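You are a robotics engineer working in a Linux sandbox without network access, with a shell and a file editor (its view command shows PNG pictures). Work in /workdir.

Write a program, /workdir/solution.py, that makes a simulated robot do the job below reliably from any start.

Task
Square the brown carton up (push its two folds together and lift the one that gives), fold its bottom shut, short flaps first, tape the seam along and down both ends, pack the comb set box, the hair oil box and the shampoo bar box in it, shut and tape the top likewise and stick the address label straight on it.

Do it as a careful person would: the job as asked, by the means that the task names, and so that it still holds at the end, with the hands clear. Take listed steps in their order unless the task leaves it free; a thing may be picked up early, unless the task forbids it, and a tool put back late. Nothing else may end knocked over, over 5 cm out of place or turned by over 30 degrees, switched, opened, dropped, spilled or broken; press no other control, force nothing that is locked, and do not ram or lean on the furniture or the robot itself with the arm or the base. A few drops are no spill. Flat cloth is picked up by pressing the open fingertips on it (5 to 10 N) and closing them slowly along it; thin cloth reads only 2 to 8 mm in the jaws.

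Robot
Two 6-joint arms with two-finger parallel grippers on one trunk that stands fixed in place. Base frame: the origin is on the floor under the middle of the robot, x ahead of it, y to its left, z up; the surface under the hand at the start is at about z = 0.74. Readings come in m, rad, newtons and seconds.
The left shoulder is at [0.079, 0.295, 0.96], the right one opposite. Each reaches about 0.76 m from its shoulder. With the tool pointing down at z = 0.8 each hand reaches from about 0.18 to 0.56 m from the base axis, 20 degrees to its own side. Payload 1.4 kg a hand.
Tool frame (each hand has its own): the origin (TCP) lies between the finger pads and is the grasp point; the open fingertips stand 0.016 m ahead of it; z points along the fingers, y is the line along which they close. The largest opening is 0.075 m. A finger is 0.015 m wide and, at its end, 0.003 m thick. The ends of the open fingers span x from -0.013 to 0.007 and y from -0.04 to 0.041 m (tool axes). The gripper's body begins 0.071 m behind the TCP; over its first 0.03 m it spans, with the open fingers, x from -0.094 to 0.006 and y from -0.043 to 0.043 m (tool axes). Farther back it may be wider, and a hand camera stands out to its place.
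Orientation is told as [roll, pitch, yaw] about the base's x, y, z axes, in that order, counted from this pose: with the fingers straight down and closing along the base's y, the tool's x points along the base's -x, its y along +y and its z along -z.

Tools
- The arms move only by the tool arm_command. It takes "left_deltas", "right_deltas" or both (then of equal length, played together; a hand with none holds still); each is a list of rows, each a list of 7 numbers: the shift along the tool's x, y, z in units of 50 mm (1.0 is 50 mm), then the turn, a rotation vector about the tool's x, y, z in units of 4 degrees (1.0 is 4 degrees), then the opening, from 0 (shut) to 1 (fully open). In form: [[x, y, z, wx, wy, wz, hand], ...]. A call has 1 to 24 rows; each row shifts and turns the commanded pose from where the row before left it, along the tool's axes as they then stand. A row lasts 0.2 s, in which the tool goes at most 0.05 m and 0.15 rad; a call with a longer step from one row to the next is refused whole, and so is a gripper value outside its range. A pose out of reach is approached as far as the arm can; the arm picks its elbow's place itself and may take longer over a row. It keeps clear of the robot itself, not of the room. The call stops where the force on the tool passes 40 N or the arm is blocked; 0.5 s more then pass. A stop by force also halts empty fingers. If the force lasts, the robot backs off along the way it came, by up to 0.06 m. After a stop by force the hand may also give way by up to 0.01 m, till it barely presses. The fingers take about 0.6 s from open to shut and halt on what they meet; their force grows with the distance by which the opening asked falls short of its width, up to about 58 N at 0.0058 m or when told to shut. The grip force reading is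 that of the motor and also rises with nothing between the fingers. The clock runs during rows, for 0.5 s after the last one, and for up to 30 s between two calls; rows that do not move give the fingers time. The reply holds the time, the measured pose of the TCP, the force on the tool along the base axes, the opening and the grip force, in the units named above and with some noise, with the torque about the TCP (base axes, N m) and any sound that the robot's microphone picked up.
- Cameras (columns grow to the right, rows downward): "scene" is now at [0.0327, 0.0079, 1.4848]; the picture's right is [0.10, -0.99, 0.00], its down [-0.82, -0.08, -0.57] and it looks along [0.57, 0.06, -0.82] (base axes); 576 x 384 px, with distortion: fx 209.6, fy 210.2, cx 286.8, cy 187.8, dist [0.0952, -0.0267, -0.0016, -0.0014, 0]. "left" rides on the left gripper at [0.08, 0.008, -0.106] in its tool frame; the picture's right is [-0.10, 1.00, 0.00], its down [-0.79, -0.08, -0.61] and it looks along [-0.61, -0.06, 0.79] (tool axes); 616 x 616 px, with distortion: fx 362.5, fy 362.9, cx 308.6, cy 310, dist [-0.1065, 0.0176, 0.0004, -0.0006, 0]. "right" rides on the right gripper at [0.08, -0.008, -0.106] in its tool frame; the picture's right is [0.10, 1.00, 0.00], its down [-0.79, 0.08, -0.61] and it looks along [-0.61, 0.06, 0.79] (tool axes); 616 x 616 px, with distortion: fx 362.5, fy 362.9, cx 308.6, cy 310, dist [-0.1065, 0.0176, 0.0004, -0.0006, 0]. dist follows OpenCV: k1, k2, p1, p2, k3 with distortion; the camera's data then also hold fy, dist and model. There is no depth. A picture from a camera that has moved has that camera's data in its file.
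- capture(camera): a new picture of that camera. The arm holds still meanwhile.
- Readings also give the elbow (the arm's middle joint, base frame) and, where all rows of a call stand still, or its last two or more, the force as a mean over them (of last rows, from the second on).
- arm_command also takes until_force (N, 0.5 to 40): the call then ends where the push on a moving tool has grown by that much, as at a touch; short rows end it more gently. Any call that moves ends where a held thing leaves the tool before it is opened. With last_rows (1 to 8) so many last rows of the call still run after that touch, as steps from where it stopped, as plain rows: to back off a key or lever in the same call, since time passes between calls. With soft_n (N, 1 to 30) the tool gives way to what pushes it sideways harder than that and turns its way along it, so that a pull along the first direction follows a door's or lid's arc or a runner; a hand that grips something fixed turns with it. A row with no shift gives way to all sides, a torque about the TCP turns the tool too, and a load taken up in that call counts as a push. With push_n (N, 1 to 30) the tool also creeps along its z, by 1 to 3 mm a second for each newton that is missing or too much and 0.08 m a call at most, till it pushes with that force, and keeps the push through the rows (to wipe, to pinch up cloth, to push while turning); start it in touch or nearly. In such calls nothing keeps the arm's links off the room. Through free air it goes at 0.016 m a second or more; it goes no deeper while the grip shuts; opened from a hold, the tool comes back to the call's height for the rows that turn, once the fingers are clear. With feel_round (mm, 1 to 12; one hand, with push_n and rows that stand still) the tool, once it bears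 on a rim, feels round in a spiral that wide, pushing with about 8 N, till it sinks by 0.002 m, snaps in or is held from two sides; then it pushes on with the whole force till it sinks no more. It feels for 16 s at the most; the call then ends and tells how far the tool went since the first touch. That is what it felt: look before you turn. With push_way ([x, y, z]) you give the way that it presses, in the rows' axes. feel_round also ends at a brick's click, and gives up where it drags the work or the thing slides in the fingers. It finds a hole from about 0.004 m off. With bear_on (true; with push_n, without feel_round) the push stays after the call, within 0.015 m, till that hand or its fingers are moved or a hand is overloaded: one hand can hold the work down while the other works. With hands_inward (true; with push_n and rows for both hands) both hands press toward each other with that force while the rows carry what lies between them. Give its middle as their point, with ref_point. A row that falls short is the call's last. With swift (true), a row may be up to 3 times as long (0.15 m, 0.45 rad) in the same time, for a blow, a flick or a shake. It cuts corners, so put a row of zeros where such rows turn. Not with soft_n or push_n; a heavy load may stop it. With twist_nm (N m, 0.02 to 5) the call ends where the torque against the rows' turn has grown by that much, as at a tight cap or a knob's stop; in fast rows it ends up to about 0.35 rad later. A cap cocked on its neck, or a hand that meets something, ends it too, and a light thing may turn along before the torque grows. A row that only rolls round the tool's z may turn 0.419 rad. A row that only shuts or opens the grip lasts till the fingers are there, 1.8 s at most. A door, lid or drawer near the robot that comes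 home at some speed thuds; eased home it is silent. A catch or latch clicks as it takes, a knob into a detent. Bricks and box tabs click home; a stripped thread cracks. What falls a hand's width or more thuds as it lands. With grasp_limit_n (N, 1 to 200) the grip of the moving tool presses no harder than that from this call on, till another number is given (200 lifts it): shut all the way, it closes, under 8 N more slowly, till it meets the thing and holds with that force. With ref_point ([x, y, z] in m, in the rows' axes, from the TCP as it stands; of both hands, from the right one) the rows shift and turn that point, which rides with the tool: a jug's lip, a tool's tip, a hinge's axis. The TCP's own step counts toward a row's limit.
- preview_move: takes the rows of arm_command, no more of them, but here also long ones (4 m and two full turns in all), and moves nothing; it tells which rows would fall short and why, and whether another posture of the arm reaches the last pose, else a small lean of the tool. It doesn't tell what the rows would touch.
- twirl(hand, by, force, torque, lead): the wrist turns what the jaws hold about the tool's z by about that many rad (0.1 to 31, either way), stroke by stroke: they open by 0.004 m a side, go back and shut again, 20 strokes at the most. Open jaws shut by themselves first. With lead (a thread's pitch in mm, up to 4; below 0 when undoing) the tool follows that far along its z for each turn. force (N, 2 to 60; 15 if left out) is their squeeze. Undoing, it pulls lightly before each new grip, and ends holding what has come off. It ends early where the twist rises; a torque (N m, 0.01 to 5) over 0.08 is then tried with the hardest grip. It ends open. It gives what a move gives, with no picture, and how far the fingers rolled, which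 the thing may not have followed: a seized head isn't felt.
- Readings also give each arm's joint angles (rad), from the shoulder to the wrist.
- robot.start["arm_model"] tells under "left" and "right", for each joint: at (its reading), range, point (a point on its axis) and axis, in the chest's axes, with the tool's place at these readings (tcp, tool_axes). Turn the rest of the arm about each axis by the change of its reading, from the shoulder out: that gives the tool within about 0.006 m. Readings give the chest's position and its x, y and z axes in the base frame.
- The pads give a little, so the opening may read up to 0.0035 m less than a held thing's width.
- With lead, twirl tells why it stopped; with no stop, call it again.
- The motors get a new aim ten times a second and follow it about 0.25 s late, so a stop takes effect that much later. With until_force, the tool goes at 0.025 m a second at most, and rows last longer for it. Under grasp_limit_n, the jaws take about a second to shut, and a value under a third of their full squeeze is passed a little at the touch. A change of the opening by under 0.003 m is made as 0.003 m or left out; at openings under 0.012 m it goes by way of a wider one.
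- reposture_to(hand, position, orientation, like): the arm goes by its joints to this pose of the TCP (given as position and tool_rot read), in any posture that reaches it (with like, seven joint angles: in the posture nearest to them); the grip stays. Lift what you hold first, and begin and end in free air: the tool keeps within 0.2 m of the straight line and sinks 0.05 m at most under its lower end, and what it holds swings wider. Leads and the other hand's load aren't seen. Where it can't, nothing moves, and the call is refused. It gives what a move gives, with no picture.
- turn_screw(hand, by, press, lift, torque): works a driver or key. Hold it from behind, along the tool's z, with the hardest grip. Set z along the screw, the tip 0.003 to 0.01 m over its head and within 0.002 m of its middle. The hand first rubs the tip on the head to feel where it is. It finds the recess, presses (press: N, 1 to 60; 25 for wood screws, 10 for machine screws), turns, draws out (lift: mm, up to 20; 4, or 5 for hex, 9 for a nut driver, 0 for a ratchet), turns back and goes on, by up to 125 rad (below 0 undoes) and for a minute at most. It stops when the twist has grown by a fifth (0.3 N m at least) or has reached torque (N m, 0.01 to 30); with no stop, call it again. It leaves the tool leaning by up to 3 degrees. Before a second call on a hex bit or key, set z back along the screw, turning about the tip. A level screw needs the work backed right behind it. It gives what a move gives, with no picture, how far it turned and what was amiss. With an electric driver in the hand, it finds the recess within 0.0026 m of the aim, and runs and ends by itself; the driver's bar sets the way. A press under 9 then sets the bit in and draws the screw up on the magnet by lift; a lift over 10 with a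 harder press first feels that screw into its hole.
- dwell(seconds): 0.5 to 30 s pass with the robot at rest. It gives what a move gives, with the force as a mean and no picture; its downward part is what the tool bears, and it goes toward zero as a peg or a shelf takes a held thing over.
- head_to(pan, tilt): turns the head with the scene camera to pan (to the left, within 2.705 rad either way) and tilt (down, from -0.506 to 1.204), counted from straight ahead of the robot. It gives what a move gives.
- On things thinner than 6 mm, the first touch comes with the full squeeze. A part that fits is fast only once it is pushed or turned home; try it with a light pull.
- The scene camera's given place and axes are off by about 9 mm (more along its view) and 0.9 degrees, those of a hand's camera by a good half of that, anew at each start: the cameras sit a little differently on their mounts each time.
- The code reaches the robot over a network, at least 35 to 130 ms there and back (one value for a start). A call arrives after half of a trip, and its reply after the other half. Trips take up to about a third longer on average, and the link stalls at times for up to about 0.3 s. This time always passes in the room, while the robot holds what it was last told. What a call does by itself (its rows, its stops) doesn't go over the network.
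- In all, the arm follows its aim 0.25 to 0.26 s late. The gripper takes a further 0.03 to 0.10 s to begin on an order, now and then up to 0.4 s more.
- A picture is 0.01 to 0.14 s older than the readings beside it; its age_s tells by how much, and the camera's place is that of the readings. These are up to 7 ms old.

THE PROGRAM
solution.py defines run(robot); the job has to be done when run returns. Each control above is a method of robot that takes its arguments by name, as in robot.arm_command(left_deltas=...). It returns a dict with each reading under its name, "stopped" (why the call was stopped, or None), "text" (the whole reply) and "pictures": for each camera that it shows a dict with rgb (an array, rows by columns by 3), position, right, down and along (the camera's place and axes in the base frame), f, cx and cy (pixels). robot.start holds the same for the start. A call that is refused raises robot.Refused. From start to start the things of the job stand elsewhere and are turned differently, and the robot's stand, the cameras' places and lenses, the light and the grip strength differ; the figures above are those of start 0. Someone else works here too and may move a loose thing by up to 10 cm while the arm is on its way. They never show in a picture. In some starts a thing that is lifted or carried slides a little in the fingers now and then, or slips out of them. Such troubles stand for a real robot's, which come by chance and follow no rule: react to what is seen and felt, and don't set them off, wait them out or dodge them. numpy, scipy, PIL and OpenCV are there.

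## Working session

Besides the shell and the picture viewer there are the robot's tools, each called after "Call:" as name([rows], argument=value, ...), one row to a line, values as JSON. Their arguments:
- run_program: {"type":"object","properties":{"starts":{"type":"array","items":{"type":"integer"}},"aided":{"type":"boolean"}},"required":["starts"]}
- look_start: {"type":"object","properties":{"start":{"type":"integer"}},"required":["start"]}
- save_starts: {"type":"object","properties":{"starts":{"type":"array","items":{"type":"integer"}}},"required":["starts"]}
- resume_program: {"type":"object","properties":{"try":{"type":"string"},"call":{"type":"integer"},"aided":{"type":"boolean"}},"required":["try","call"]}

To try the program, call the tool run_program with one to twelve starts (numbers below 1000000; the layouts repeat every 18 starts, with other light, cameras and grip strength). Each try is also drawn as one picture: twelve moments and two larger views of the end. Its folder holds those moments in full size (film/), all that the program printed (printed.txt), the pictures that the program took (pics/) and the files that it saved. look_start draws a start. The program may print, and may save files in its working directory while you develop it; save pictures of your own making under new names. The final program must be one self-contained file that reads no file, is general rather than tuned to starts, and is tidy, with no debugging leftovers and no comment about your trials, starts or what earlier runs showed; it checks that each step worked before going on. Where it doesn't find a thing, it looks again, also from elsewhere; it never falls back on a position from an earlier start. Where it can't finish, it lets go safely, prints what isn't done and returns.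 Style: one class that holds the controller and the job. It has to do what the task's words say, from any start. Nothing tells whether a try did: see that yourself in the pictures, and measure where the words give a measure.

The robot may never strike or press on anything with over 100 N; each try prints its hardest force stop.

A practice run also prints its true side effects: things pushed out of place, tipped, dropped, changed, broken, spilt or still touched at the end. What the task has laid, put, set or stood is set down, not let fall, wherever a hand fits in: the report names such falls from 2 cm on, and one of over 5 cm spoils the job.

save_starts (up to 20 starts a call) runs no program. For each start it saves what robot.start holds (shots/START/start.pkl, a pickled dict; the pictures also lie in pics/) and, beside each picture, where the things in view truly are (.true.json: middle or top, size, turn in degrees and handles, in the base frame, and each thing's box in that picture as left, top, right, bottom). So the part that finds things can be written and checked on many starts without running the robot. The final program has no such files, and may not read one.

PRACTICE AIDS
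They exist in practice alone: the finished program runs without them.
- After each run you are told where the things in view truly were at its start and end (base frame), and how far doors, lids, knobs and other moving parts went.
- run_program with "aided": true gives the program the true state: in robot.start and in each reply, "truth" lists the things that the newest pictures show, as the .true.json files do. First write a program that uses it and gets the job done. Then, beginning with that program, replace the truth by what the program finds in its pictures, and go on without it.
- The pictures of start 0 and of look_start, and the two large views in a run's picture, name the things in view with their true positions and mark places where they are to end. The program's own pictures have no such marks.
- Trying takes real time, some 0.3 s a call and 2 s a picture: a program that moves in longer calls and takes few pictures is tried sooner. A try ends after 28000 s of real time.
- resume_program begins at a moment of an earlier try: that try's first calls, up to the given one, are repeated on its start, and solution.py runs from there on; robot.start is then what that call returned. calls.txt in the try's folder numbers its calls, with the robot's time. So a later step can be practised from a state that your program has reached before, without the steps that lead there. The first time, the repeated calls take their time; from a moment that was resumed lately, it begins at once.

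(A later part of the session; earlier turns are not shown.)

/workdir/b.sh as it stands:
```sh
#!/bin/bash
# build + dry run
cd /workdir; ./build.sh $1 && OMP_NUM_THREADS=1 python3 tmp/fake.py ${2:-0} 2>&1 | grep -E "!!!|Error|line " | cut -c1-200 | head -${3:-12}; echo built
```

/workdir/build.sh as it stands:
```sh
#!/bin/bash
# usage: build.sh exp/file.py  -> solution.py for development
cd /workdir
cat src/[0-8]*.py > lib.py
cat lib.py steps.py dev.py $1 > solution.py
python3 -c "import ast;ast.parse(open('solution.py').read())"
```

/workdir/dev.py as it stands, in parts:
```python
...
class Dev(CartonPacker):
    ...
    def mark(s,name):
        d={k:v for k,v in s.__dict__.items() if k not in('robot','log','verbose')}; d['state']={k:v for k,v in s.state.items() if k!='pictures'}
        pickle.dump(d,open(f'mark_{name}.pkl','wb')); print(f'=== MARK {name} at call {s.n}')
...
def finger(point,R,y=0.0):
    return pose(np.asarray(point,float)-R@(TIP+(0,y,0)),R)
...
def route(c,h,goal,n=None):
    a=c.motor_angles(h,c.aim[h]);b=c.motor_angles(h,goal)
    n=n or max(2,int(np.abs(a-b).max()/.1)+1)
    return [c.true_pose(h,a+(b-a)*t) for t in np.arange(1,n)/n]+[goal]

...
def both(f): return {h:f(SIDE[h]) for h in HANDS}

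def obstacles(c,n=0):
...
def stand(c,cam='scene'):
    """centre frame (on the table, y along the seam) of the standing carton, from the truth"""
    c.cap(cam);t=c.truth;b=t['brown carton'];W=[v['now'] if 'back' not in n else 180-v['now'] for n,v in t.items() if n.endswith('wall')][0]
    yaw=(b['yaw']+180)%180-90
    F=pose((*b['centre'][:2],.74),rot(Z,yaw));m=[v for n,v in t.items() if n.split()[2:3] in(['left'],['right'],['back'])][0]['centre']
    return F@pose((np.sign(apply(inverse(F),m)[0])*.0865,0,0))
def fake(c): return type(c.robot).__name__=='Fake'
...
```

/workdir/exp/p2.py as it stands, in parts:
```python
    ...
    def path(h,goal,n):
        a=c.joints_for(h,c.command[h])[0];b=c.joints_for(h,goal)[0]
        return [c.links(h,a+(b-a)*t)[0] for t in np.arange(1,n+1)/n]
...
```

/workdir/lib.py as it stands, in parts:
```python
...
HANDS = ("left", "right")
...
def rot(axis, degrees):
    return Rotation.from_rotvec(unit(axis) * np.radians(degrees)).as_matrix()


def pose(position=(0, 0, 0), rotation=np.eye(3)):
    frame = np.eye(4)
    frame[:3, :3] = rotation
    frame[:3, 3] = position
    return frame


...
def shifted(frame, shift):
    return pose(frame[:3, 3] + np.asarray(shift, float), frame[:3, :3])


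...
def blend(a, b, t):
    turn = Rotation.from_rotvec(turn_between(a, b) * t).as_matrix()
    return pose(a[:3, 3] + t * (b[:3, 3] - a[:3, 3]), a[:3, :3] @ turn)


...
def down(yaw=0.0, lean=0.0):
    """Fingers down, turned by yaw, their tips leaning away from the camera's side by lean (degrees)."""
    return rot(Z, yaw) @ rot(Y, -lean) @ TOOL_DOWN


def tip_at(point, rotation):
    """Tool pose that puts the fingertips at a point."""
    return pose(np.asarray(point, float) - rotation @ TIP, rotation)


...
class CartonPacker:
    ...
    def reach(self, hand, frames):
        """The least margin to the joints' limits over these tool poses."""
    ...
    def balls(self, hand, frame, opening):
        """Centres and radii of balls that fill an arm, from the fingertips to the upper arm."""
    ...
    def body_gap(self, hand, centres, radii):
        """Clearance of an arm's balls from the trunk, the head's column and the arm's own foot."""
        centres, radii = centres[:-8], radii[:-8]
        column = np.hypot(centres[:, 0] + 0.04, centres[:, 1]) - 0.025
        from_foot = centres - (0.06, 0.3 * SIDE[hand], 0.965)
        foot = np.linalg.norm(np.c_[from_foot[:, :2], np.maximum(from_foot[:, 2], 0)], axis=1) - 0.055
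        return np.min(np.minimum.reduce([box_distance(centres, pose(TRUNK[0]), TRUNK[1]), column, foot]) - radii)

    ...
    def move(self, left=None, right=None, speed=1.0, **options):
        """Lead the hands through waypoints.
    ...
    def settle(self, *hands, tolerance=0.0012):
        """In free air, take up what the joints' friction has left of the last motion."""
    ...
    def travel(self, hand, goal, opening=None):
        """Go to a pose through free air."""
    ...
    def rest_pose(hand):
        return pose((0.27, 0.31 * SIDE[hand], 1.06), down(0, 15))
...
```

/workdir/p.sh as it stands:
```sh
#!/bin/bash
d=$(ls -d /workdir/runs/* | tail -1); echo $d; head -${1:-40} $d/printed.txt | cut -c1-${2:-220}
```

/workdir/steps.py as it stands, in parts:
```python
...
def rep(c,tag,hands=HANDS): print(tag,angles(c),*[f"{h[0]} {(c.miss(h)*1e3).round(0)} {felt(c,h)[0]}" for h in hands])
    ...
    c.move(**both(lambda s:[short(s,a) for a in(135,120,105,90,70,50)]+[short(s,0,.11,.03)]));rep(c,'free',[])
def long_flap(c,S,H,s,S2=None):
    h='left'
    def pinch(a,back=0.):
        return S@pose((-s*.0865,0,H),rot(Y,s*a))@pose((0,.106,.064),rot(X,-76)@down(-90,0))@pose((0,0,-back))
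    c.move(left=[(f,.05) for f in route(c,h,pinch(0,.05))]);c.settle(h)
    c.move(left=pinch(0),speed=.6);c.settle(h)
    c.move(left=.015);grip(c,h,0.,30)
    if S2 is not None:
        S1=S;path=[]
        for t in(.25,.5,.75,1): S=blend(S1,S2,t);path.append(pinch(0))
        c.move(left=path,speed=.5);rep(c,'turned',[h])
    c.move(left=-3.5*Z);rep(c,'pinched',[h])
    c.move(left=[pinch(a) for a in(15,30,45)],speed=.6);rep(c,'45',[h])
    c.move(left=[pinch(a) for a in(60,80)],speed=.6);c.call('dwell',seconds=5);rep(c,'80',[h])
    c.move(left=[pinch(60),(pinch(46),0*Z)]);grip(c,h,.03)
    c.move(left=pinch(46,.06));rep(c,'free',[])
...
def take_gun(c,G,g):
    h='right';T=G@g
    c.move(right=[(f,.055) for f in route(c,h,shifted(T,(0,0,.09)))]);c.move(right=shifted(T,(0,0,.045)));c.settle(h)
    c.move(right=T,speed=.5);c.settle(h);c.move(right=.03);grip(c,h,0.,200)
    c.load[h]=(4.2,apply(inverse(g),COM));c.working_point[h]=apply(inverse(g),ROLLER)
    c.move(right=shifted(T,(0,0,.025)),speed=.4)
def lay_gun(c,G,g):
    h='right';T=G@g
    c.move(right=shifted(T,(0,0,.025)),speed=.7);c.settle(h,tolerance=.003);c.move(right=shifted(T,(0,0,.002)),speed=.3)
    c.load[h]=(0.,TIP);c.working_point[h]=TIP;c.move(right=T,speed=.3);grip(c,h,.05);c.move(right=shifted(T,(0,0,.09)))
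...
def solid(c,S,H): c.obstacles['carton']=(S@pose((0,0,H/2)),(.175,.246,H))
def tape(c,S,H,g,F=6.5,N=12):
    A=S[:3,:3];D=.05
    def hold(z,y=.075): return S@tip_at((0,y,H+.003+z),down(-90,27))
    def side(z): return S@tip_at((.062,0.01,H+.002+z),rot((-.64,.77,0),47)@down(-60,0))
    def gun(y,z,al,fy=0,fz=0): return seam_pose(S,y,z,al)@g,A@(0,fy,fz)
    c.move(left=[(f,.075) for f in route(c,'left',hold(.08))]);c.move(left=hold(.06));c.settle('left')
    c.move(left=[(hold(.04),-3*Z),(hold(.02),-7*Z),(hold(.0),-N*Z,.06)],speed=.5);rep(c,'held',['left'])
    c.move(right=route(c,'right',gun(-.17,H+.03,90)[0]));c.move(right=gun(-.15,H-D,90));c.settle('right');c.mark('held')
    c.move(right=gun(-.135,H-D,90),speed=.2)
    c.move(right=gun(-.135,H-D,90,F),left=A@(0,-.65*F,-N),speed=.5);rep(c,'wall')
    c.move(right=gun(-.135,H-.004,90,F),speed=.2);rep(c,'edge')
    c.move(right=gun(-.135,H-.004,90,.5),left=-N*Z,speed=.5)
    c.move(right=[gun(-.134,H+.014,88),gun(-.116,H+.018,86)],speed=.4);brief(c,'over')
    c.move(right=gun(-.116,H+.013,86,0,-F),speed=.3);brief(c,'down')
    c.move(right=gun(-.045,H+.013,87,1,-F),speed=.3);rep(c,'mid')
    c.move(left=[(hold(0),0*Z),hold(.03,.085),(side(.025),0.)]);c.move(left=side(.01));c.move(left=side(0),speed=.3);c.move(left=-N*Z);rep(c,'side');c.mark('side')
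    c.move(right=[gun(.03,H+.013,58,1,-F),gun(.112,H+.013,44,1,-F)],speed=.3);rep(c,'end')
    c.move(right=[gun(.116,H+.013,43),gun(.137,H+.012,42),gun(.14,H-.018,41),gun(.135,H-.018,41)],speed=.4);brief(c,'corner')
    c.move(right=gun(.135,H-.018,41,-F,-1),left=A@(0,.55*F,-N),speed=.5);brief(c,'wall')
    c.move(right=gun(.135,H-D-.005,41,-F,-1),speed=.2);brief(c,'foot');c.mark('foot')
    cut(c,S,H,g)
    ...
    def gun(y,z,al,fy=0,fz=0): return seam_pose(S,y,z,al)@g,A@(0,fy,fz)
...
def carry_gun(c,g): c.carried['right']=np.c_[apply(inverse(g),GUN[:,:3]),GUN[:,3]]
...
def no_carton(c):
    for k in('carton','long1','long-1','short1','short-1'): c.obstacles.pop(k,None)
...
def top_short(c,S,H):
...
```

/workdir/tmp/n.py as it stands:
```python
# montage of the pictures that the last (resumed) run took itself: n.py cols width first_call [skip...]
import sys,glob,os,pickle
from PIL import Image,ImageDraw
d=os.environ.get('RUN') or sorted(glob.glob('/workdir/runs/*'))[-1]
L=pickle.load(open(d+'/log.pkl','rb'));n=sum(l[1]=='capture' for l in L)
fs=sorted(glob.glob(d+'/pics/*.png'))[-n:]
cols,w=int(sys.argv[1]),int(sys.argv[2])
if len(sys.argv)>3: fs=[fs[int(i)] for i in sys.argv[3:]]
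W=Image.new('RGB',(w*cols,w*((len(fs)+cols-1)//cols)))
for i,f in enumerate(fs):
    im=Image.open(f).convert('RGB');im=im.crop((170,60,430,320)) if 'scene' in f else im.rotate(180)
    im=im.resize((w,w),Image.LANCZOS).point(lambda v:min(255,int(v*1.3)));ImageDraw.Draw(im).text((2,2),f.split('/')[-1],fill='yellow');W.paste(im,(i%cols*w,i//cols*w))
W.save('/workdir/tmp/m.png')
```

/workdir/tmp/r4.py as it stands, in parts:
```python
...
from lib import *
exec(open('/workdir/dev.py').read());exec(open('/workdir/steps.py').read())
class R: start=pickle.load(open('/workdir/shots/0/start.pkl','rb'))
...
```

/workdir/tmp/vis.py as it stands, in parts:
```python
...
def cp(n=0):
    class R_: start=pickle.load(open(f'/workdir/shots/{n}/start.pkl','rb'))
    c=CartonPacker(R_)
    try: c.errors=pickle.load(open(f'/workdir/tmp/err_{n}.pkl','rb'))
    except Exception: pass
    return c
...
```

View /workdir/tmp/m.png

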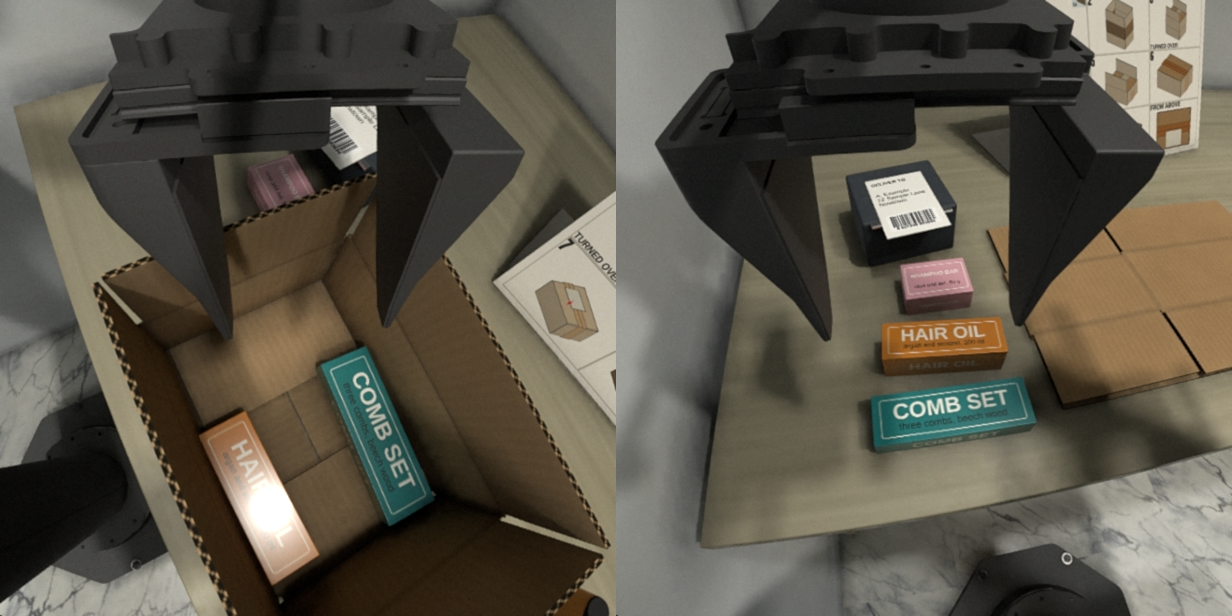

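```bash
cd /workdir
python3 - <<'E'
p='steps.py';s=open(p).read()
s=s.replace("    c.move(left=[(f,.05) for f in route(c,h,pinch(0,.05))]);c.settle(h)\n","    solid(c,S,H+.0855);c.travel(h,pinch(0,.05),.05);no_carton(c);c.settle(h)\n")
s=s.replace("    c.move(right=[(f,.055) for f in route(c,h,shifted(T,(0,0,.09)))]);c.move(right=shifted(T,(0,0,.045)));c.settle(h)\n","    c.travel(h,shifted(T,(0,0,.06)),.055);c.obstacles.pop('gun',None);c.move(right=shifted(T,(0,0,.045)));c.settle(h)\n")
s=s.replace("c.move(right=shifted(T,(0,0,.025)),speed=.4)\n","c.move(right=shifted(T,(0,0,.025)),speed=.4);carry_gun(c,g)\n")
s=s.replace("    c.move(left=[(f,.075) for f in route(c,'left',hold(.08))]);c.move(left=hold(.06))","    solid(c,S,H+.06);c.travel('left',hold(.08),.075);no_carton(c);c.move(left=hold(.06))")
s=s.replace("    c.move(right=route(c,'right',gun(-.17,H+.03,90)[0]));c.move(right=gun(-.15,H-D,90))","    solid(c,S,H+.03);c.travel('right',gun(-.17,H+.03,90)[0]);no_carton(c);c.move(right=gun(-.15,H-D,90))")
s=s.replace("    h='right';T=G@g\n    c.move(right=shifted(T,(0,0,.025)),speed=.7)","    h='right';T=G@g;c.travel(h,shifted(T,(0,0,.06)));c.carried[h]=np.zeros((0,4))\n    c.move(right=shifted(T,(0,0,.025)),speed=.7)")
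open(p,'w').write(s)
E
cat > exp/u5.py <<'E'
RESUME='063_start0 short'
def experiment(c):
    c.verbose=False
    S=c.S;H=.1035;g=c.g
    long_flap(c,S,H,1)
    c.move(right=[(shifted(c.aim['right'],(0,0,.01)),0*Z),shifted(c.aim['right'],(0,-.02,.1))],speed=.6);rep(c,'let go',[])
    solid(c,S,H+.0855);c.travel('right',c.rest_pose('right'));c.mark('near')
    S2=pose((.405,-.07,.74),rot(Z,47))
    long_flap(c,S,H,-1,S2);c.mark('long')
    S=S2 if fake(c) else stand(c)
    c.S=S;print(S[:3,3]);solid(c,S,H+.06)
    take_gun(c,pose((.472,-.419,.74),rot(Z,66)),g)
    tape(c,S,H,g)
    G2=pose((.47,-.42,.74),rot(Z,66));lay_gun(c,G2,g);c.obstacles['gun']=(G2@pose((0,0,.027)),(.31,.13,.054));c.travel('right',c.rest_pose('right'));rep(c,'taped',[]);c.mark('taped')
E
./b.sh exp/u5.py
```

```text
!!! UNREACHABLE left row 9 of 10 -0.081 [0.403  0.065  0.8546] [ 0.2   1.23  1.11  1.62  0.06 -0.99]
!!! TIGHT c.move(left=[pinch(a) for a in(60,80)],speed=.6);c.call('dwell',second {'left label': (-0.002, 23, 8)}
!!! UNREACHABLE left row 9 of 10 -0.372 [0.3435 0.0195 0.8546] [ 1.11  0.91  2.62 -1.91  2.17 -1.37]
!!! TIGHT c.move(left=[pinch(a) for a in(60,80)],speed=.6);c.call('dwell',second {'left body': (-0.044, 0, 9)}
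!!! UNREACHABLE left row 0 of 7 -0.299 [0.3448 0.0208 0.8598] [ 1.1   0.83  2.65 -1.84  2.15 -1.28]
!!! TIGHT c.move(left=[pinch(60),(pinch(46),0*Z)]);grip(c,h,.03) {'left body': (-0.03, 0, 0)}
!!! NO WAY left {'body': (0.019, 0.019, 0.137), 'carton': (0.025, -0.057, 0.022)} 0.022417770288695404 0.8581111986437127
  File "/workdir/tmp/fake.py", line 20, in <module>
  File "/workdir/solution.py", line 725, in run
  File "/workdir/solution.py", line 804, in experiment
  File "/workdir/solution.py", line 563, in tape
  File "/workdir/solution.py", line 360, in travel
built
```

```bash
cd /workdir && cat > tmp/r10.py <<'E'
import sys;sys.path.insert(0,'/workdir/tmp')
from vis import *
c=cp();c.errors={k:v*0 for k,v in c.errors.items()}
def pinch(S,H,s,a,tilt,back=0.,flip=0): return S@pose((-s*.0865,0,H),rot(Y,s*a))@pose((0,.106,.064),rot(X,-tilt)@down(-90+flip,0))@pose((0,0,-back))
def sc(P):
    m=c.reach('left',P);g=min(min(c.body_gap('left',*B)-.012,(B[0][:,2]-B[1]-.74).min()) for B in (c.balls('left',T,.02) for T in P));return min(m,g*6)
for H in(.1035,.1865):
  for y in(-.10,-.04):
    print('H',H,'y',y)
    for x in(.38,.42,.46):
        out=[]
        for yaw in(-10,0,10,20,30):
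            S=pose((x,y,.74),rot(Z,yaw))
            out.append(f'{yaw}:'+'/'.join('%5.2f(%d)'%max((sc([pinch(S,H,s,a,t) for a in(0,40,78)]+[pinch(S,H,s,a,t,.05) for a in(0,46)]),t) for t in(45,60,76,90,105)) for s in(1,-1)))
        print('  ',x,' '.join(out))
E
python3 tmp/r10.py
```

```text
H 0.1035 y -0.1
   0.38 -10: 0.01(90)/ 0.00(76) 0: 0.10(76)/-0.08(45) 10: 0.14(76)/-0.08(45) 20: 0.17(60)/-0.09(45) 30: 0.24(45)/-0.10(45)
   0.42 -10:-0.01(90)/ 0.14(76) 0: 0.07(76)/ 0.02(45) 10: 0.26(76)/ 0.01(45) 20: 0.21(60)/-0.00(45) 30: 0.21(60)/-0.04(45)
   0.46 -10:-0.03(90)/-0.03(90) 0: 0.10(90)/ 0.09(76) 10: 0.23(76)/ 0.10(45) 20: 0.19(76)/ 0.12(45) 30: 0.38(60)/ 0.09(45)
H 0.1035 y -0.04
   0.38 -10:-0.62(76)/ 0.00(76) 0: 0.02(76)/-0.24(45) 10: 0.14(76)/-0.28(45) 20: 0.15(45)/-0.23(45) 30: 0.13(45)/-0.10(45)
   0.42 -10:-0.99(76)/ 0.05(60) 0: 0.03(76)/-0.09(76) 10: 0.11(76)/-0.15(45) 20: 0.10(60)/-0.14(45) 30: 0.21(60)/-0.07(45)
   0.46 -10:-1.19(90)/-1.05(60) 0: 0.01(90)/ 0.06(76) 10: 0.10(76)/-0.03(45) 20: 0.19(76)/-0.03(45) 30: 0.25(60)/ 0.03(45)
H 0.1865 y -0.1
   0.38 -10: 0.01(90)/ 0.22(76) 0: 0.19(90)/ 0.31(45) 10: 0.30(76)/ 0.32(45) 20: 0.25(60)/ 0.38(45) 30: 0.39(60)/ 0.38(45)
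   0.42 -10:-0.01(90)/-0.02(90) 0: 0.18(90)/ 0.30(60) 10: 0.26(76)/ 0.36(45) 20: 0.34(76)/ 0.40(45) 30: 0.43(60)/ 0.43(45)
   0.46 -10:-0.03(90)/-0.03(90) 0: 0.16(90)/ 0.27(76) 10: 0.27(90)/ 0.32(60) 20: 0.44(76)/ 0.44(45) 30: 0.39(60)/ 0.49(45)
H 0.1865 y -0.04
   0.38 -10:-0.77(76)/-0.07(60) 0: 0.02(90)/ 0.22(45) 10: 0.14(76)/ 0.24(45) 20: 0.25(76)/ 0.27(45) 30: 0.31(60)/ 0.35(45)
   0.42 -10:-1.08(90)/-0.73(76) 0: 0.02(90)/ 0.26(60) 10: 0.13(90)/ 0.28(45) 20: 0.32(76)/ 0.30(45) 30: 0.27(60)/ 0.37(45)
   0.46 -10:-1.34(90)/-1.84(105) 0: 0.01(90)/ 0.22(76) 10: 0.21(90)/ 0.26(60) 20: 0.29(76)/ 0.34(45) 30: 0.28(76)/ 0.39(45)
```

```bash
cd /workdir && cat >> steps.py <<'E'
def shift(c,S,S2,H,top,N=5.):
    def tips(F,out=0.,f=0.,dz=0.):
        return both(lambda s:(F@tip_at((0,s*(.1235+out),H-.045+dz),rot(X,-45)@down(-12,0) if s>0 else rot(Y,-45)@rot(X,36)@down(-25,0)),F[:3,:3]@(0,-s*f,0)))
    def go(L,**k): c.move(**{h:[w[h] for w in L] for h in HANDS},**k)
    solid(c,S,top)
    for h in HANDS: c.travel(h,tips(S,.035)[h][0],0.)
    no_carton(c)
    go([tips(S,.015)]);c.settle(*HANDS);go([tips(S,.002)],speed=.3);go([tips(S,.002,N)],speed=.5)
    go([tips(blend(S,S2,t),.002,N,.003) for t in(.25,.5,.75,1)],speed=.5);go([tips(S2,.002,N)],speed=.5)
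    go([tips(S2,.002)],speed=.5);go([tips(S2,.035)]);solid(c,S2,top)
    for h in HANDS: c.travel(h,c.rest_pose(h))
    S=S2 if fake(c) else stand(c)
    print('shifted',S[:3,3],np.degrees(np.arctan2(S[1,0],S[0,0])));solid(c,S,top);return S
E
python3 - <<'E'
p='/workdir/steps.py';s=open(p).read()
s=s.replace("def long_flap(c,S,H,s,S2=None):","def long_flap(c,S,H,s,S2=None,tilt=76):").replace("rot(X,-76)@down(-90,0))@pose((0,0,-back))","rot(X,-tilt)@down(-90,0))@pose((0,0,-back))")
open(p,'w').write(s)
E
cat > exp/u5.py <<'E'
RESUME='063_start0 packed'
def experiment(c):
    c.verbose=False
    S=pose((.427,-.041,.74));H=.1035;g=c.g
    S=shift(c,S,pose((.44,-.11,.74),rot(Z,13)),H,.19)
    top_short(c,S,H);c.S=S;c.mark('short')
    long_flap(c,S,H,1)
    c.move(right=[(shifted(c.aim['right'],(0,0,.01)),0*Z),shifted(c.aim['right'],(0,-.02,.1))],speed=.6);rep(c,'let go',[])
    solid(c,S,H+.0855);c.travel('right',c.rest_pose('right'));c.mark('near')
    long_flap(c,S,H,-1,tilt=48);c.mark('long')
    S=shift(c,S,pose((.405,-.07,.74),rot(Z,47)),H,H+.06);c.S=S;c.mark('station')
    take_gun(c,pose((.472,-.419,.74),rot(Z,66)),g)
    tape(c,S,H,g)
    G2=pose((.47,-.42,.74),rot(Z,66));lay_gun(c,G2,g);c.obstacles['gun']=(G2@pose((0,0,.027)),(.31,.13,.054));c.travel('right',c.rest_pose('right'));rep(c,'taped',[]);c.mark('taped')
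E
./b.sh exp/u5.py
```

```text
!!! UNREACHABLE left row 9 of 10 -0.005 [ 0.439  -0.0014  0.8546] [ 0.83  0.83  2.4  -1.54  1.78 -1.42]
!!! TIGHT def go(L,**k): c.move(**{h:[w[h] for w in L] for h in HANDS},**k) {'left body': (-0.005, 0, 11)}
!!! TIGHT def go(L,**k): c.move(**{h:[w[h] for w in L] for h in HANDS},**k) {'left body': (-0.008, 0, 0)}
!!! TIGHT def go(L,**k): c.move(**{h:[w[h] for w in L] for h in HANDS},**k) {'left body': (-0.008, 0, 0)}
!!! TIGHT def go(L,**k): c.move(**{h:[w[h] for w in L] for h in HANDS},**k) {'left body': (-0.015, 0, 0)}
!!! TIGHT stopped = self.move(**{hand: [(f, opening) for f in path]}, speed=1.25 {'left body': (-0.012, 0, 0)}
built
```

```bash
cd /workdir && sed -i 's/pose((.405,-.07,.74),rot(Z,47)),H,H+.06/pose((.425,-.08,.74),rot(Z,47)),H,H+.06/' exp/u5.py && sed -i 's/s\*(.1235+out),H-.045+dz/s*(.1235+out),H-.03+dz/' steps.py && ./b.sh exp/u5.py
```

```text
!!! TIGHT stopped = self.move(**{hand: [(f, opening) for f in path]}, speed=1.25 {'left carton': (-0.003, 0, 11)}
!!! UNREACHABLE left row 9 of 10 -0.005 [ 0.439  -0.0014  0.8546] [ 0.83  0.83  2.4  -1.54  1.78 -1.42]
!!! UNREACHABLE right row 0 of 1 -0.012 [ 0.5399 -0.2019  0.8217] [-0.04  1.4   0.4   1.48  0.61 -0.76]
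built
```

Call:
resume_program(try="063_start0", call=342, aided=true)

```text
start 0: the program ran to its end; ended at 710 s after 149 calls; force stops 0; side effects: none; picture: runs/064_start0/film.png
truly, at the start (base frame, m): brown carton middle [0.486, -0.035, 0.742], turned -89.0 degrees; comb set box middle [0.358, 0.193, 0.753], turned -91.0 degrees; brown carton inside top [0.441, -0.036, 0.828], turned -89.0 degrees; hair oil box middle [0.429, 0.188, 0.76], turned -95.0 degrees; shampoo bar box middle [0.516, 0.18, 0.756], turned -90.0 degrees; address label middle [0.606, 0.202, 0.815], turned -81.0 degrees; brown carton left bottom flap middle [0.395, -0.002, 0.749], turned to 0.0 degrees (shut 90.0, open 0.0); brown carton front bottom flap middle [0.392, -0.037, 0.742], turned to 0.0 degrees (shut 90.0, open 0.0); brown carton back bottom flap middle [0.396, -0.207, 0.752], turned to 0.0 degrees (shut 90.0, open 0.0); brown carton left wall middle [0.485, 0.0, 0.749], turned to 2.0 degrees (shut 90.0, open 0.0); brown carton back wall middle [0.489, -0.205, 0.752], turned to 178.0 degrees (shut 90.0, open 0.0); label feeder middle [0.632, 0.206, 0.777], turned -81.0 degrees; brown carton left top flap middle [0.575, 0.002, 0.749], turned to 0.0 degrees (shut 90.0, open 0.0); brown carton front top flap middle [0.58, -0.033, 0.742], turned to 0.0 degrees (shut 90.0, open 0.0); brown carton back top flap middle [0.583, -0.203, 0.752], turned to 0.0 degrees (shut 90.0, open 0.0)
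truly, at the end (base frame, m): brown carton middle [0.579, -0.008, 0.792], turned -70.0 degrees; comb set box middle [0.493, -0.08, 0.76], turned -70.0 degrees; brown carton inside top [0.497, -0.038, 0.748], turned -70.0 degrees; hair oil box middle [0.447, -0.087, 0.767], turned -70.0 degrees; shampoo bar box middle [0.516, 0.18, 0.756], turned -90.0 degrees; address label middle [0.606, 0.202, 0.815], turned -81.0 degrees; brown carton back top flap middle [0.449, -0.059, 0.869], turned to 53.2 degrees (shut 90.0, open 0.0); red tape gun middle [0.475, -0.41, 0.769], turned 66.0 degrees; brown carton back wall middle [0.417, -0.071, 0.792], turned to 91.4 degrees (shut 90.0, open 0.0); brown carton right top flap middle [0.524, -0.114, 0.84], turned to 88.5 degrees (shut 90.0, open 0.0); brown carton left wall middle [0.456, 0.075, 0.792], turned to 88.6 degrees (shut 90.0, open 0.0); brown carton left top flap middle [0.472, 0.035, 0.833], turned to 97.9 degrees (shut 90.0, open 0.0); brown carton right wall middle [0.539, -0.154, 0.792], turned to 88.6 degrees (shut 90.0, open 0.0)
truly, parts that move: brown carton left bottom flap turns from 90 (shut) to 0 (open) degrees: 0 at the start, 0 to 95.9 on the way, 89.7 at the end; brown carton front bottom flap turns from 90 (shut) to 0 (open) degrees: 0 at the start, 0 to 90.5 on the way, 90 at the end; brown carton back bottom flap turns from 90 (shut) to 0 (open) degrees: 0 at the start, 0 to 90.2 on the way, 90 at the end; brown carton left wall turns from 90 (shut) to 0 (open) degrees: 2 at the start, 2 to 88.6 on the way, 88.6 at the end; brown carton back wall turns from 90 (shut) to 0 (open) degrees: 178 at the start, 91.4 to 178 on the way, 91.4 at the end; brown carton left top flap turns from 90 (shut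) to 0 (open) degrees: 0 at the start, 0 to 161.9 on the way, 97.9 at the end; brown carton front top flap turns from 90 (shut) to 0 (open) degrees: 0 at the start, 0 to 75.6 on the way, 44 at the end; brown carton back top flap turns from 90 (shut) to 0 (open) degrees: 0 at the start, -0.9 to 90.3 on the way, 53.2 at the end
0.539, -0.143, 0.875] -85.0/122 l [ -2. -42.  63.] [-4.4  8.  -2.7]
free W=88.6 bb=90 bt=44 fb=90 ft=28 lb=90 lt=98 rb=90 rt=88 C=[0.516, -0.077, 0.792] -74.0/90
=== MARK long at call 407
!!! UNREACHABLE right row 0 of 1 -0.012 [ 0.5399 -0.2019  0.8217] [-0.04  1.4   0.4   1.48  0.61 -0.76]
shifted [ 0.4308 -0.0701  0.74  ] 43.99999999999999
=== MARK station at call 422
held W=88.6 bb=90 bt=90 fb=90 ft=24 lb=90 lt=98 rt=90 C=[0.496, -0.01, 0.792] -47.0/90 l [-10.   2.   1.] [  2.5  -1.5 -16.9]
=== MARK held at call 447
wall W=88.6 bb=90 bt=90 fb=90 ft=24 lb=90 lt=98 rt=90 C=[0.496, -0.01, 0.792] -47.0/90 l [-9.  2.  1.] [  5.4  -4.4 -17. ] r [-5.  6. -3.] [-5.1  3.8  1.5]
edge W=88.6 bb=90 bt=90 fb=90 ft=24 lb=90 lt=98 rt=90 C=[0.496, -0.01, 0.792] -47.0/90 l [-9.  2.  1.] [  5.4  -4.4 -17. ] r [-5.  5. -5.] [-6.1  3.1  3.1]
over l [-10.   2.   1.] [  2.7  -1.5 -17.1] r [ 3.  2. -1.] [-1.1 -0.7  1.7]
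down l [-10.   2.   0.] [  2.6  -1.4 -17. ] r [-8. -1. -7.] [ 1.1  0.6 -6.8]
mid W=88.6 bb=90 bt=90 fb=90 ft=24 lb=90 lt=98 rt=90 C=[0.496, -0.01, 0.792] -47.0/90 l [-10.   2.   0.] [  2.7  -1.4 -17.1] r [-6.  4. -5.] [-1.5 -0.2 -4.6]
side W=88.6 bb=90 bt=90 fb=90 ft=75 lb=90 lt=98 rt=90 C=[0.575, -0.01, 0.792] -69.0/90 l [-25. -14.   0.] [ 3.8  4.2 -8.9] r [-9. 10. -5.] [-1.2 -0.6 -4.9]
=== MARK side at call 462
end W=88.6 bb=90 bt=90 fb=90 ft=75 lb=90 lt=98 rt=90 C=[0.575, -0.009, 0.792] -69.0/90 l [-25. -13.  -3.] [ 3.3  4.2 -9.5] r [-18.  13. -38.] [ 0.3  0.3 -0.8]
corner l [-25. -13.  -3.] [ 3.3  4.1 -9.6] r [2. 1. 1.] [ 0.4 -0.1 -0.5]
wall l [-26. -12.  -3.] [  0.7   6.9 -10. ] r [ 15. -60.  15.] [-0.2 -0.3  0.1]
foot l [-26. -12.  -3.] [  0.9   6.7 -10. ] r [ 15. -65.  14.] [ 0.  -0.5 -0.5]
=== MARK foot at call 468
56 l [-26. -11.  -3.] [  0.7   6.8 -10. ] r [ 15. -49.   7.] [ 0.4 -0.1 -0.8]
62 l [-26. -11.  -3.] [  0.7   6.7 -10.1] r [ 17. -48.   4.] [ 0.3 -0.3 -1.1]
68 l [-26. -11.  -3.] [  0.7   6.7 -10.1] r [ 20. -49.   3.] [-0.6 -0.2 -0.3]
off l [-25. -12.  -3.] [  3.    4.1 -10.2] r [ 0. -1. -3.] [-1.4 -0.3  1.3]
#473 STOPPED out of reach ['right hand out of reach, approached as far as the arm can: row 4 (row 4: the arm would meet the other arm; short by 0.034 m and 0.0 rad)']
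clear W=88.6 bb=90 bt=62 fb=90 ft=50 lb=90 lt=98 rt=89 C=[0.578, -0.009, 0.792] -70.0/90
left away W=88.6 bb=90 bt=53 fb=90 ft=44 lb=90 lt=98 rt=88 C=[0.579, -0.008, 0.792] -70.0/90
taped W=88.6 bt=53 lt=98 rt=88 C=[0.579, -0.008, 0.792] -70.0/90
=== MARK taped at call 491
```

```bash
cd /workdir && ./p.sh 22 170; python3 tmp/n.py 5 240 5 6 7 8 9 10 11 12 13 14
```

```text
/workdir/runs/064_start0
shifted [ 0.4358 -0.104   0.74  ] 9.999999999999998
150 W=88.6 bb=90 bt=1 fb=90 lb=90 lt=162 rb=90 rt=125 C=[0.521, -0.086, 0.792] -80.0/90 l [-4.  4.  1.] [ 0.3  3.1 -3.1] r [-7. -2. -8.] [ 0.1 -1.8 -2.2]
free W=88.6 bb=90 bt=1 fb=90 ft=1 lt=98 rb=90 rt=101 C=[0.521, -0.086, 0.792] -79.0/90 l [-4. -1. -0.] [0.  0.3 0.2] r [-6. -0. -4.] [-0.1 -0.7  0.3]
=== MARK short at call 370
pinched W=88.6 bb=90 bt=-1 fb=90 ft=1 lt=98 rb=90 rt=101 C=[0.522, -0.086, 0.792] -80.0/90 l [ 1. -1. -1.] [ 0.5 -1.5 -3.9]
45 W=88.6 bb=90 bt=42 fb=90 ft=1 lt=98 rb=90 rt=101 C=[0.523, -0.088, 0.792] -80.0/90 l [-1. -0.  1.] [-0.1  1.1 -3.5]
80 W=88.5 bt=78 fb=90 ft=1 lb=90 lt=98 rb=90 rt=99 C=[0.521, -0.092, 0.792] -82.0/90 l [-2. -1.  3.] [ 0.4  1.3 -3.6]
free W=88.5 bb=90 bt=44 fb=90 ft=1 lt=98 rb=90 rt=99 C=[0.521, -0.092, 0.792] -82.0/90
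let go W=88.5 bt=44 fb=90 ft=1 lb=90 lt=98 rb=90 rt=88 C=[0.521, -0.092, 0.792] -82.0/90
=== MARK near at call 390
pinched W=88.6 bb=90 bt=44 fb=90 ft=1 lb=90 lt=98 rb=90 rt=88 C=[0.52, -0.092, 0.792] -81.0/90 l [-0. -1. -2.] [ 0.2 -0.4 -4. ]
45 W=88.6 bb=90 bt=44 fb=90 ft=45 lb=90 lt=98 rb=90 rt=88 C=[0.52, -0.09, 0.792] -80.0/90 l [-2.  1. -1.] [ 4.2 -2.7 -6.2]
!!! UNREACHABLE left row 9 of 10 -0.032 [0.4405 0.0044 0.8546] [ 0.79  0.83  2.43 -1.57  1.69 -1.43]
80 W=88.6 bb=90 bt=44 fb=90 ft=50 lb=90 lt=98 rb=90 rt=88 C=[0.539, -0.143, 0.875] -85.0/122 l [ -2. -42.  63.] [-4.4  8.  -2.7]
free W=88.6 bb=90 bt=44 fb=90 ft=28 lb=90 lt=98 rb=90 rt=88 C=[0.516, -0.077, 0.792] -74.0/90
=== MARK long at call 407
!!! UNREACHABLE right row 0 of 1 -0.012 [ 0.5399 -0.2019  0.8217] [-0.04  1.4   0.4   1.48  0.61 -0.76]
shifted [ 0.4308 -0.0701  0.74  ] 43.99999999999999
=== MARK station at call 422
held W=88.6 bb=90 bt=90 fb=90 ft=24 lb=90 lt=98 rt=90 C=[0.496, -0.01, 0.792] -47.0/90 l [-10.   2.   1.] [  2.5  -1.5 -16.9]
=== MARK held at call 447
wall W=88.6 bb=90 bt=90 fb=90 ft=24 lb=90 lt=98 rt=90 C=[0.496, -0.01, 0.792] -47.0/90 l [-9.  2.  1.] [  5.4  -4.4 -17. ] r [-5.  6. -3.] [-5.1  3.8  1.5]
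```

View /workdir/tmp/m.png

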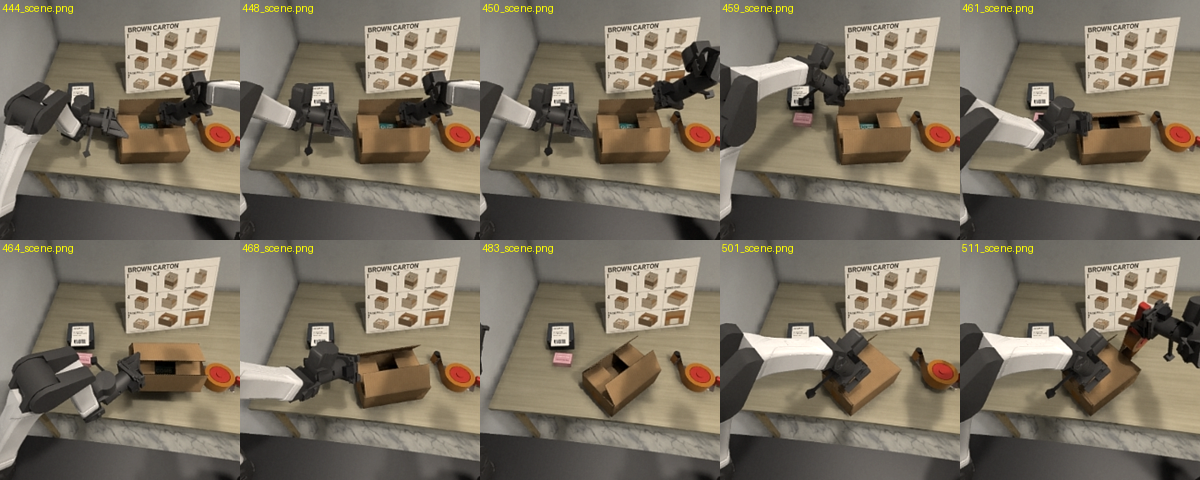

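```bash
cd /workdir
cat > exp/u6.py <<'E'
RESUME='064_start0 near'
def experiment(c):
    c.verbose=False
    H=.1035;g=c.g;S=c.S if fake(c) else stand(c)
    def on(a,off=0.,f=0.): return S@tip_at(np.array([-.0865,-.07,H])+rot(Y,a)@(-.003-off,0,.055),rot(Y,-15)@down(90,15)),S[:3,:3]@rot(Y,a)@(f,0,0)
    solid(c,S,H+.06);c.travel('right',shifted(on(44,.015)[0],(0,0,.05)),0.);no_carton(c)
    c.move(right=on(44,.012));c.move(right=[on(44)]+[on(a,0,f) for a,f in((55,2),(70,4),(80,5),(90,6))],speed=.5);rep(c,'pressed')
    long_flap(c,S,H,-1,tilt=52)
    c.move(right=[on(90),on(70),on(44),on(44,.02),shifted(on(44,.02)[0],(0,0,.04))],speed=.6);rep(c,'let go',[]);c.mark('long')
    S=shift(c,S,pose((.42,-.075,.74),rot(Z,49)),H,H+.06);c.S=S;c.mark('station')
    take_gun(c,pose((.472,-.419,.74),rot(Z,66)),g)
    tape(c,S,H,g)
    G2=pose((.47,-.42,.74),rot(Z,66));lay_gun(c,G2,g);c.obstacles['gun']=(G2@pose((0,0,.027)),(.31,.13,.054));c.travel('right',c.rest_pose('right'));rep(c,'taped',[]);c.mark('taped')
E
./b.sh exp/u6.py
```

```text
!!! UNREACHABLE left row 9 of 10 -0.063 [0.4405 0.0044 0.8546] [ 0.76  0.84  2.44 -1.6   1.59 -1.43]
!!! UNREACHABLE right row 0 of 1 -0.15 [ 0.5391 -0.1928  0.8217] [-0.02  1.47  0.24  1.58  0.62 -0.79]
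!!! UNREACHABLE right row 0 of 19 -0.11 [ 0.5368 -0.1988  0.8431] [-0.02  1.42  0.24  1.61  0.67 -0.75]
built
```

```bash
cd /workdir && sed -i 's/c.verbose=False/c.verbose=False;c.strict=False/; s/tilt=52/tilt=48/' exp/u6.py && sed -i 's/else rot(Y,-45)@rot(X,36)@down(-25,0)),F\[:3,:3\]@(0,-s\*f,0)/else rot(Y,-52)@rot(X,32)@down(-28,0)),F[:3,:3]@(0,-s*f,0)/' steps.py && ./b.sh exp/u6.py
```

```text
!!! UNREACHABLE left row 9 of 10 -0.032 [0.4405 0.0044 0.8546] [ 0.79  0.83  2.43 -1.57  1.69 -1.43]
built
```

Call:
resume_program(try="064_start0", call=390, aided=true)

```text
start 0: the program ran to its end; ended at 719 s after 107 calls; force stops 0; side effects: none; picture: runs/065_start0/film.png
truly, at the start (base frame, m): brown carton middle [0.486, -0.035, 0.742], turned -89.0 degrees; comb set box middle [0.358, 0.193, 0.753], turned -91.0 degrees; brown carton inside top [0.441, -0.036, 0.828], turned -89.0 degrees; hair oil box middle [0.429, 0.188, 0.76], turned -95.0 degrees; shampoo bar box middle [0.516, 0.18, 0.756], turned -90.0 degrees; address label middle [0.606, 0.202, 0.815], turned -81.0 degrees; brown carton left bottom flap middle [0.395, -0.002, 0.749], turned to 0.0 degrees (shut 90.0, open 0.0); brown carton front bottom flap middle [0.392, -0.037, 0.742], turned to 0.0 degrees (shut 90.0, open 0.0); brown carton back bottom flap middle [0.396, -0.207, 0.752], turned to 0.0 degrees (shut 90.0, open 0.0); brown carton left wall middle [0.485, 0.0, 0.749], turned to 2.0 degrees (shut 90.0, open 0.0); brown carton back wall middle [0.489, -0.205, 0.752], turned to 178.0 degrees (shut 90.0, open 0.0); label feeder middle [0.632, 0.206, 0.777], turned -81.0 degrees; brown carton left top flap middle [0.575, 0.002, 0.749], turned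 to 0.0 degrees (shut 90.0, open 0.0); brown carton front top flap middle [0.58, -0.033, 0.742], turned to 0.0 degrees (shut 90.0, open 0.0); brown carton back top flap middle [0.583, -0.203, 0.752], turned to 0.0 degrees (shut 90.0, open 0.0)
truly, at the end (base frame, m): brown carton middle [0.478, -0.009, 0.792], turned -43.0 degrees; comb set box middle [0.481, -0.057, 0.76], turned -47.0 degrees; brown carton inside top [0.419, -0.072, 0.748], turned -43.0 degrees; hair oil box middle [0.399, -0.138, 0.767], turned -41.0 degrees; shampoo bar box middle [0.516, 0.18, 0.756], turned -90.0 degrees; address label middle [0.606, 0.202, 0.815], turned -81.0 degrees; brown carton back top flap middle [0.393, -0.108, 0.843], turned to 90.2 degrees (shut 90.0, open 0.0); brown carton back wall middle [0.364, -0.139, 0.792], turned to 91.5 degrees (shut 90.0, open 0.0); brown carton right top flap middle [0.478, -0.128, 0.839], turned to 90.0 degrees (shut 90.0, open 0.0); red tape gun middle [0.471, -0.42, 0.769], turned 65.0 degrees; brown carton left top flap middle [0.363, -0.02, 0.833], turned to 98.2 degrees (shut 90.0, open 0.0); brown carton front top flap middle [0.449, -0.04, 0.843], turned to 90.2 degrees (shut 90.0, open 0.0); brown carton right wall middle [0.511, -0.156, 0.792], turned to 88.5 degrees (shut 90.0, open 0.0); brown carton back bottom flap middle [0.393, -0.108, 0.742], turned to 90.0 degrees (shut 90.0, open 0.0); brown carton left wall middle [0.331, 0.008, 0.792], turned to 88.5 degrees (shut 90.0, open 0.0); brown carton right bottom flap middle [0.478, -0.128, 0.745], turned to 89.7 degrees (shut 90.0, open 0.0)
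truly, parts that move: brown carton left bottom flap turns from 90 (shut) to 0 (open) degrees: 0 at the start, 0 to 90 on the way, 89.7 at the end; brown carton front bottom flap turns from 90 (shut) to 0 (open) degrees: 0 at the start, 0 to 90.3 on the way, 90 at the end; brown carton back bottom flap turns from 90 (shut) to 0 (open) degrees: 0 at the start, 0 to 90.2 on the way, 90 at the end; brown carton left wall turns from 90 (shut) to 0 (open) degrees: 2 at the start, 2 to 88.6 on the way, 88.5 at the end; brown carton back wall turns from 90 (shut) to 0 (open) degrees: 178 at the start, 91.4 to 178 on the way, 91.5 at the end; brown carton left top flap turns from 90 (shut) to 0 (open) degrees: 0 at the start, 0 to 161.9 on the way, 98.2 at the end; brown carton front top flap turns from 90 (shut) to 0 (open) degrees: 0 at the start, 0 to 90.2 on the way, 90.2 at the end; brown carton back top flap turns from 90 (shut) to 0 (open) degrees: 0 at the start, -0.9 to 90.3 on the way, 90.2 at the end
.43 -1.57  1.63 -1.43]
80 W=88.5 bb=90 bt=90 ft=76 lb=90 lt=98 rb=90 rt=90 C=[0.521, -0.092, 0.794] -82.0/91 l [-4. -1.  5.] [-0.7  2.  -1.6]
free W=88.5 bb=90 bt=90 fb=90 ft=43 lt=98 rb=90 rt=90 C=[0.522, -0.092, 0.792] -82.0/90
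let go W=88.5 bb=90 bt=53 ft=43 lb=90 lt=98 rb=90 rt=89 C=[0.522, -0.092, 0.792] -82.0/90
=== MARK long at call 414
shifted [ 0.419  -0.0713  0.74  ] 46.99999999999999
=== MARK station at call 429
held W=88.5 bb=90 bt=90 fb=90 ft=89 lb=90 lt=98 rt=90 C=[0.478, -0.008, 0.792] -43.0/90 l [-5.  4.  2.] [  1.8  -2.  -17.2]
=== MARK held at call 458
   #460 heard: rip
wall W=88.5 bb=90 bt=90 fb=90 ft=89 lb=90 lt=98 rt=90 C=[0.478, -0.008, 0.792] -43.0/90 l [-3.  5.  3.] [  4.8  -4.9 -17.1] r [-4.  7. -1.] [-5.6  3.2  1.8]
   #462 heard: rip
edge W=88.5 bb=90 bt=90 fb=90 ft=89 lb=90 lt=98 rt=90 C=[0.478, -0.008, 0.792] -43.0/90 l [-3.  5.  3.] [  4.8  -4.8 -17. ] r [-3.  6. -4.] [-6.7  2.5  3. ]
over l [-4.  5.  2.] [  2.   -2.1 -17.2] r [2. 4. 2.] [-0.4 -0.6  0.9]
   #466 heard: rip
down l [-4.  5.  2.] [  1.9  -2.  -17.1] r [-8.  1. -6.] [ 0.7  0.4 -6.5]
   #467 heard: rip, rip
mid W=88.5 bb=90 bt=90 fb=90 ft=90 lb=90 lt=98 rt=90 C=[0.478, -0.008, 0.792] -43.0/90 l [-5.  5.  2.] [  2.   -2.  -17.1] r [-9.  5. -5.] [-1.2 -0.2 -4.7]
side W=88.5 bb=90 bt=90 fb=90 ft=90 lb=90 lt=98 rb=90 rt=90 C=[0.478, -0.008, 0.792] -43.0/90 l [-0.  3. -2.] [ -0.2  -0.2 -11.4] r [-9.  6. -5.] [-1.1 -0.2 -4.9]
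=== MARK side at call 473
   #474 heard: rip, rip, rip
   #475 heard: rip
end W=88.5 bb=90 bt=90 fb=90 ft=90 lb=90 lt=98 rb=90 rt=90 C=[0.478, -0.008, 0.792] -43.0/90 l [-1.  3. -2.] [ -0.1  -0.2 -11.4] r [ -9.  20. -16.] [-1.7 -0.2 -2.4]
corner l [-1.  3. -2.] [ -0.2  -0.2 -11.6] r [1. 3. 2.] [ 1.   0.  -0.7]
   #478 heard: rip
wall l [-2.  4. -3.] [ -2.6   1.6 -12.4] r [ 5. -9.  5.] [ 4.3 -3.8 -1.1]
   #479 heard: rip, snap, rip
foot l [-2.  4. -3.] [ -2.6   1.6 -12.4] r [  4. -10.   3.] [ 4.9 -3.7 -1.4]
=== MARK foot at call 479
56 l [-2.  4. -3.] [ -2.6   1.6 -12.4] r [ 5. -9.  0.] [ 3.1 -2.2 -1.3]
   #481 heard: snap
62 l [-2.  4. -3.] [ -2.5   1.5 -12.5] r [ 5. -9.  1.] [ 3.6 -1.9 -2.1]
off l [-2.  2. -2.] [ -0.1  -0.2 -12.3] r [1. 4. 0.] [-1.7 -0.6  0.6]
clear W=88.5 bb=90 bt=90 fb=90 ft=90 lb=90 lt=98 rt=90 C=[0.478, -0.009, 0.792] -43.0/90
left away W=88.5 bb=90 bt=90 fb=90 ft=90 lb=90 lt=98 rt=90 C=[0.478, -0.009, 0.792] -43.0/90
taped W=88.5 bb=90 bt=90 ft=90 lt=98 rb=90 rt=90 C=[0.478, -0.009, 0.792] -43.0/90
=== MARK taped at call 497
```

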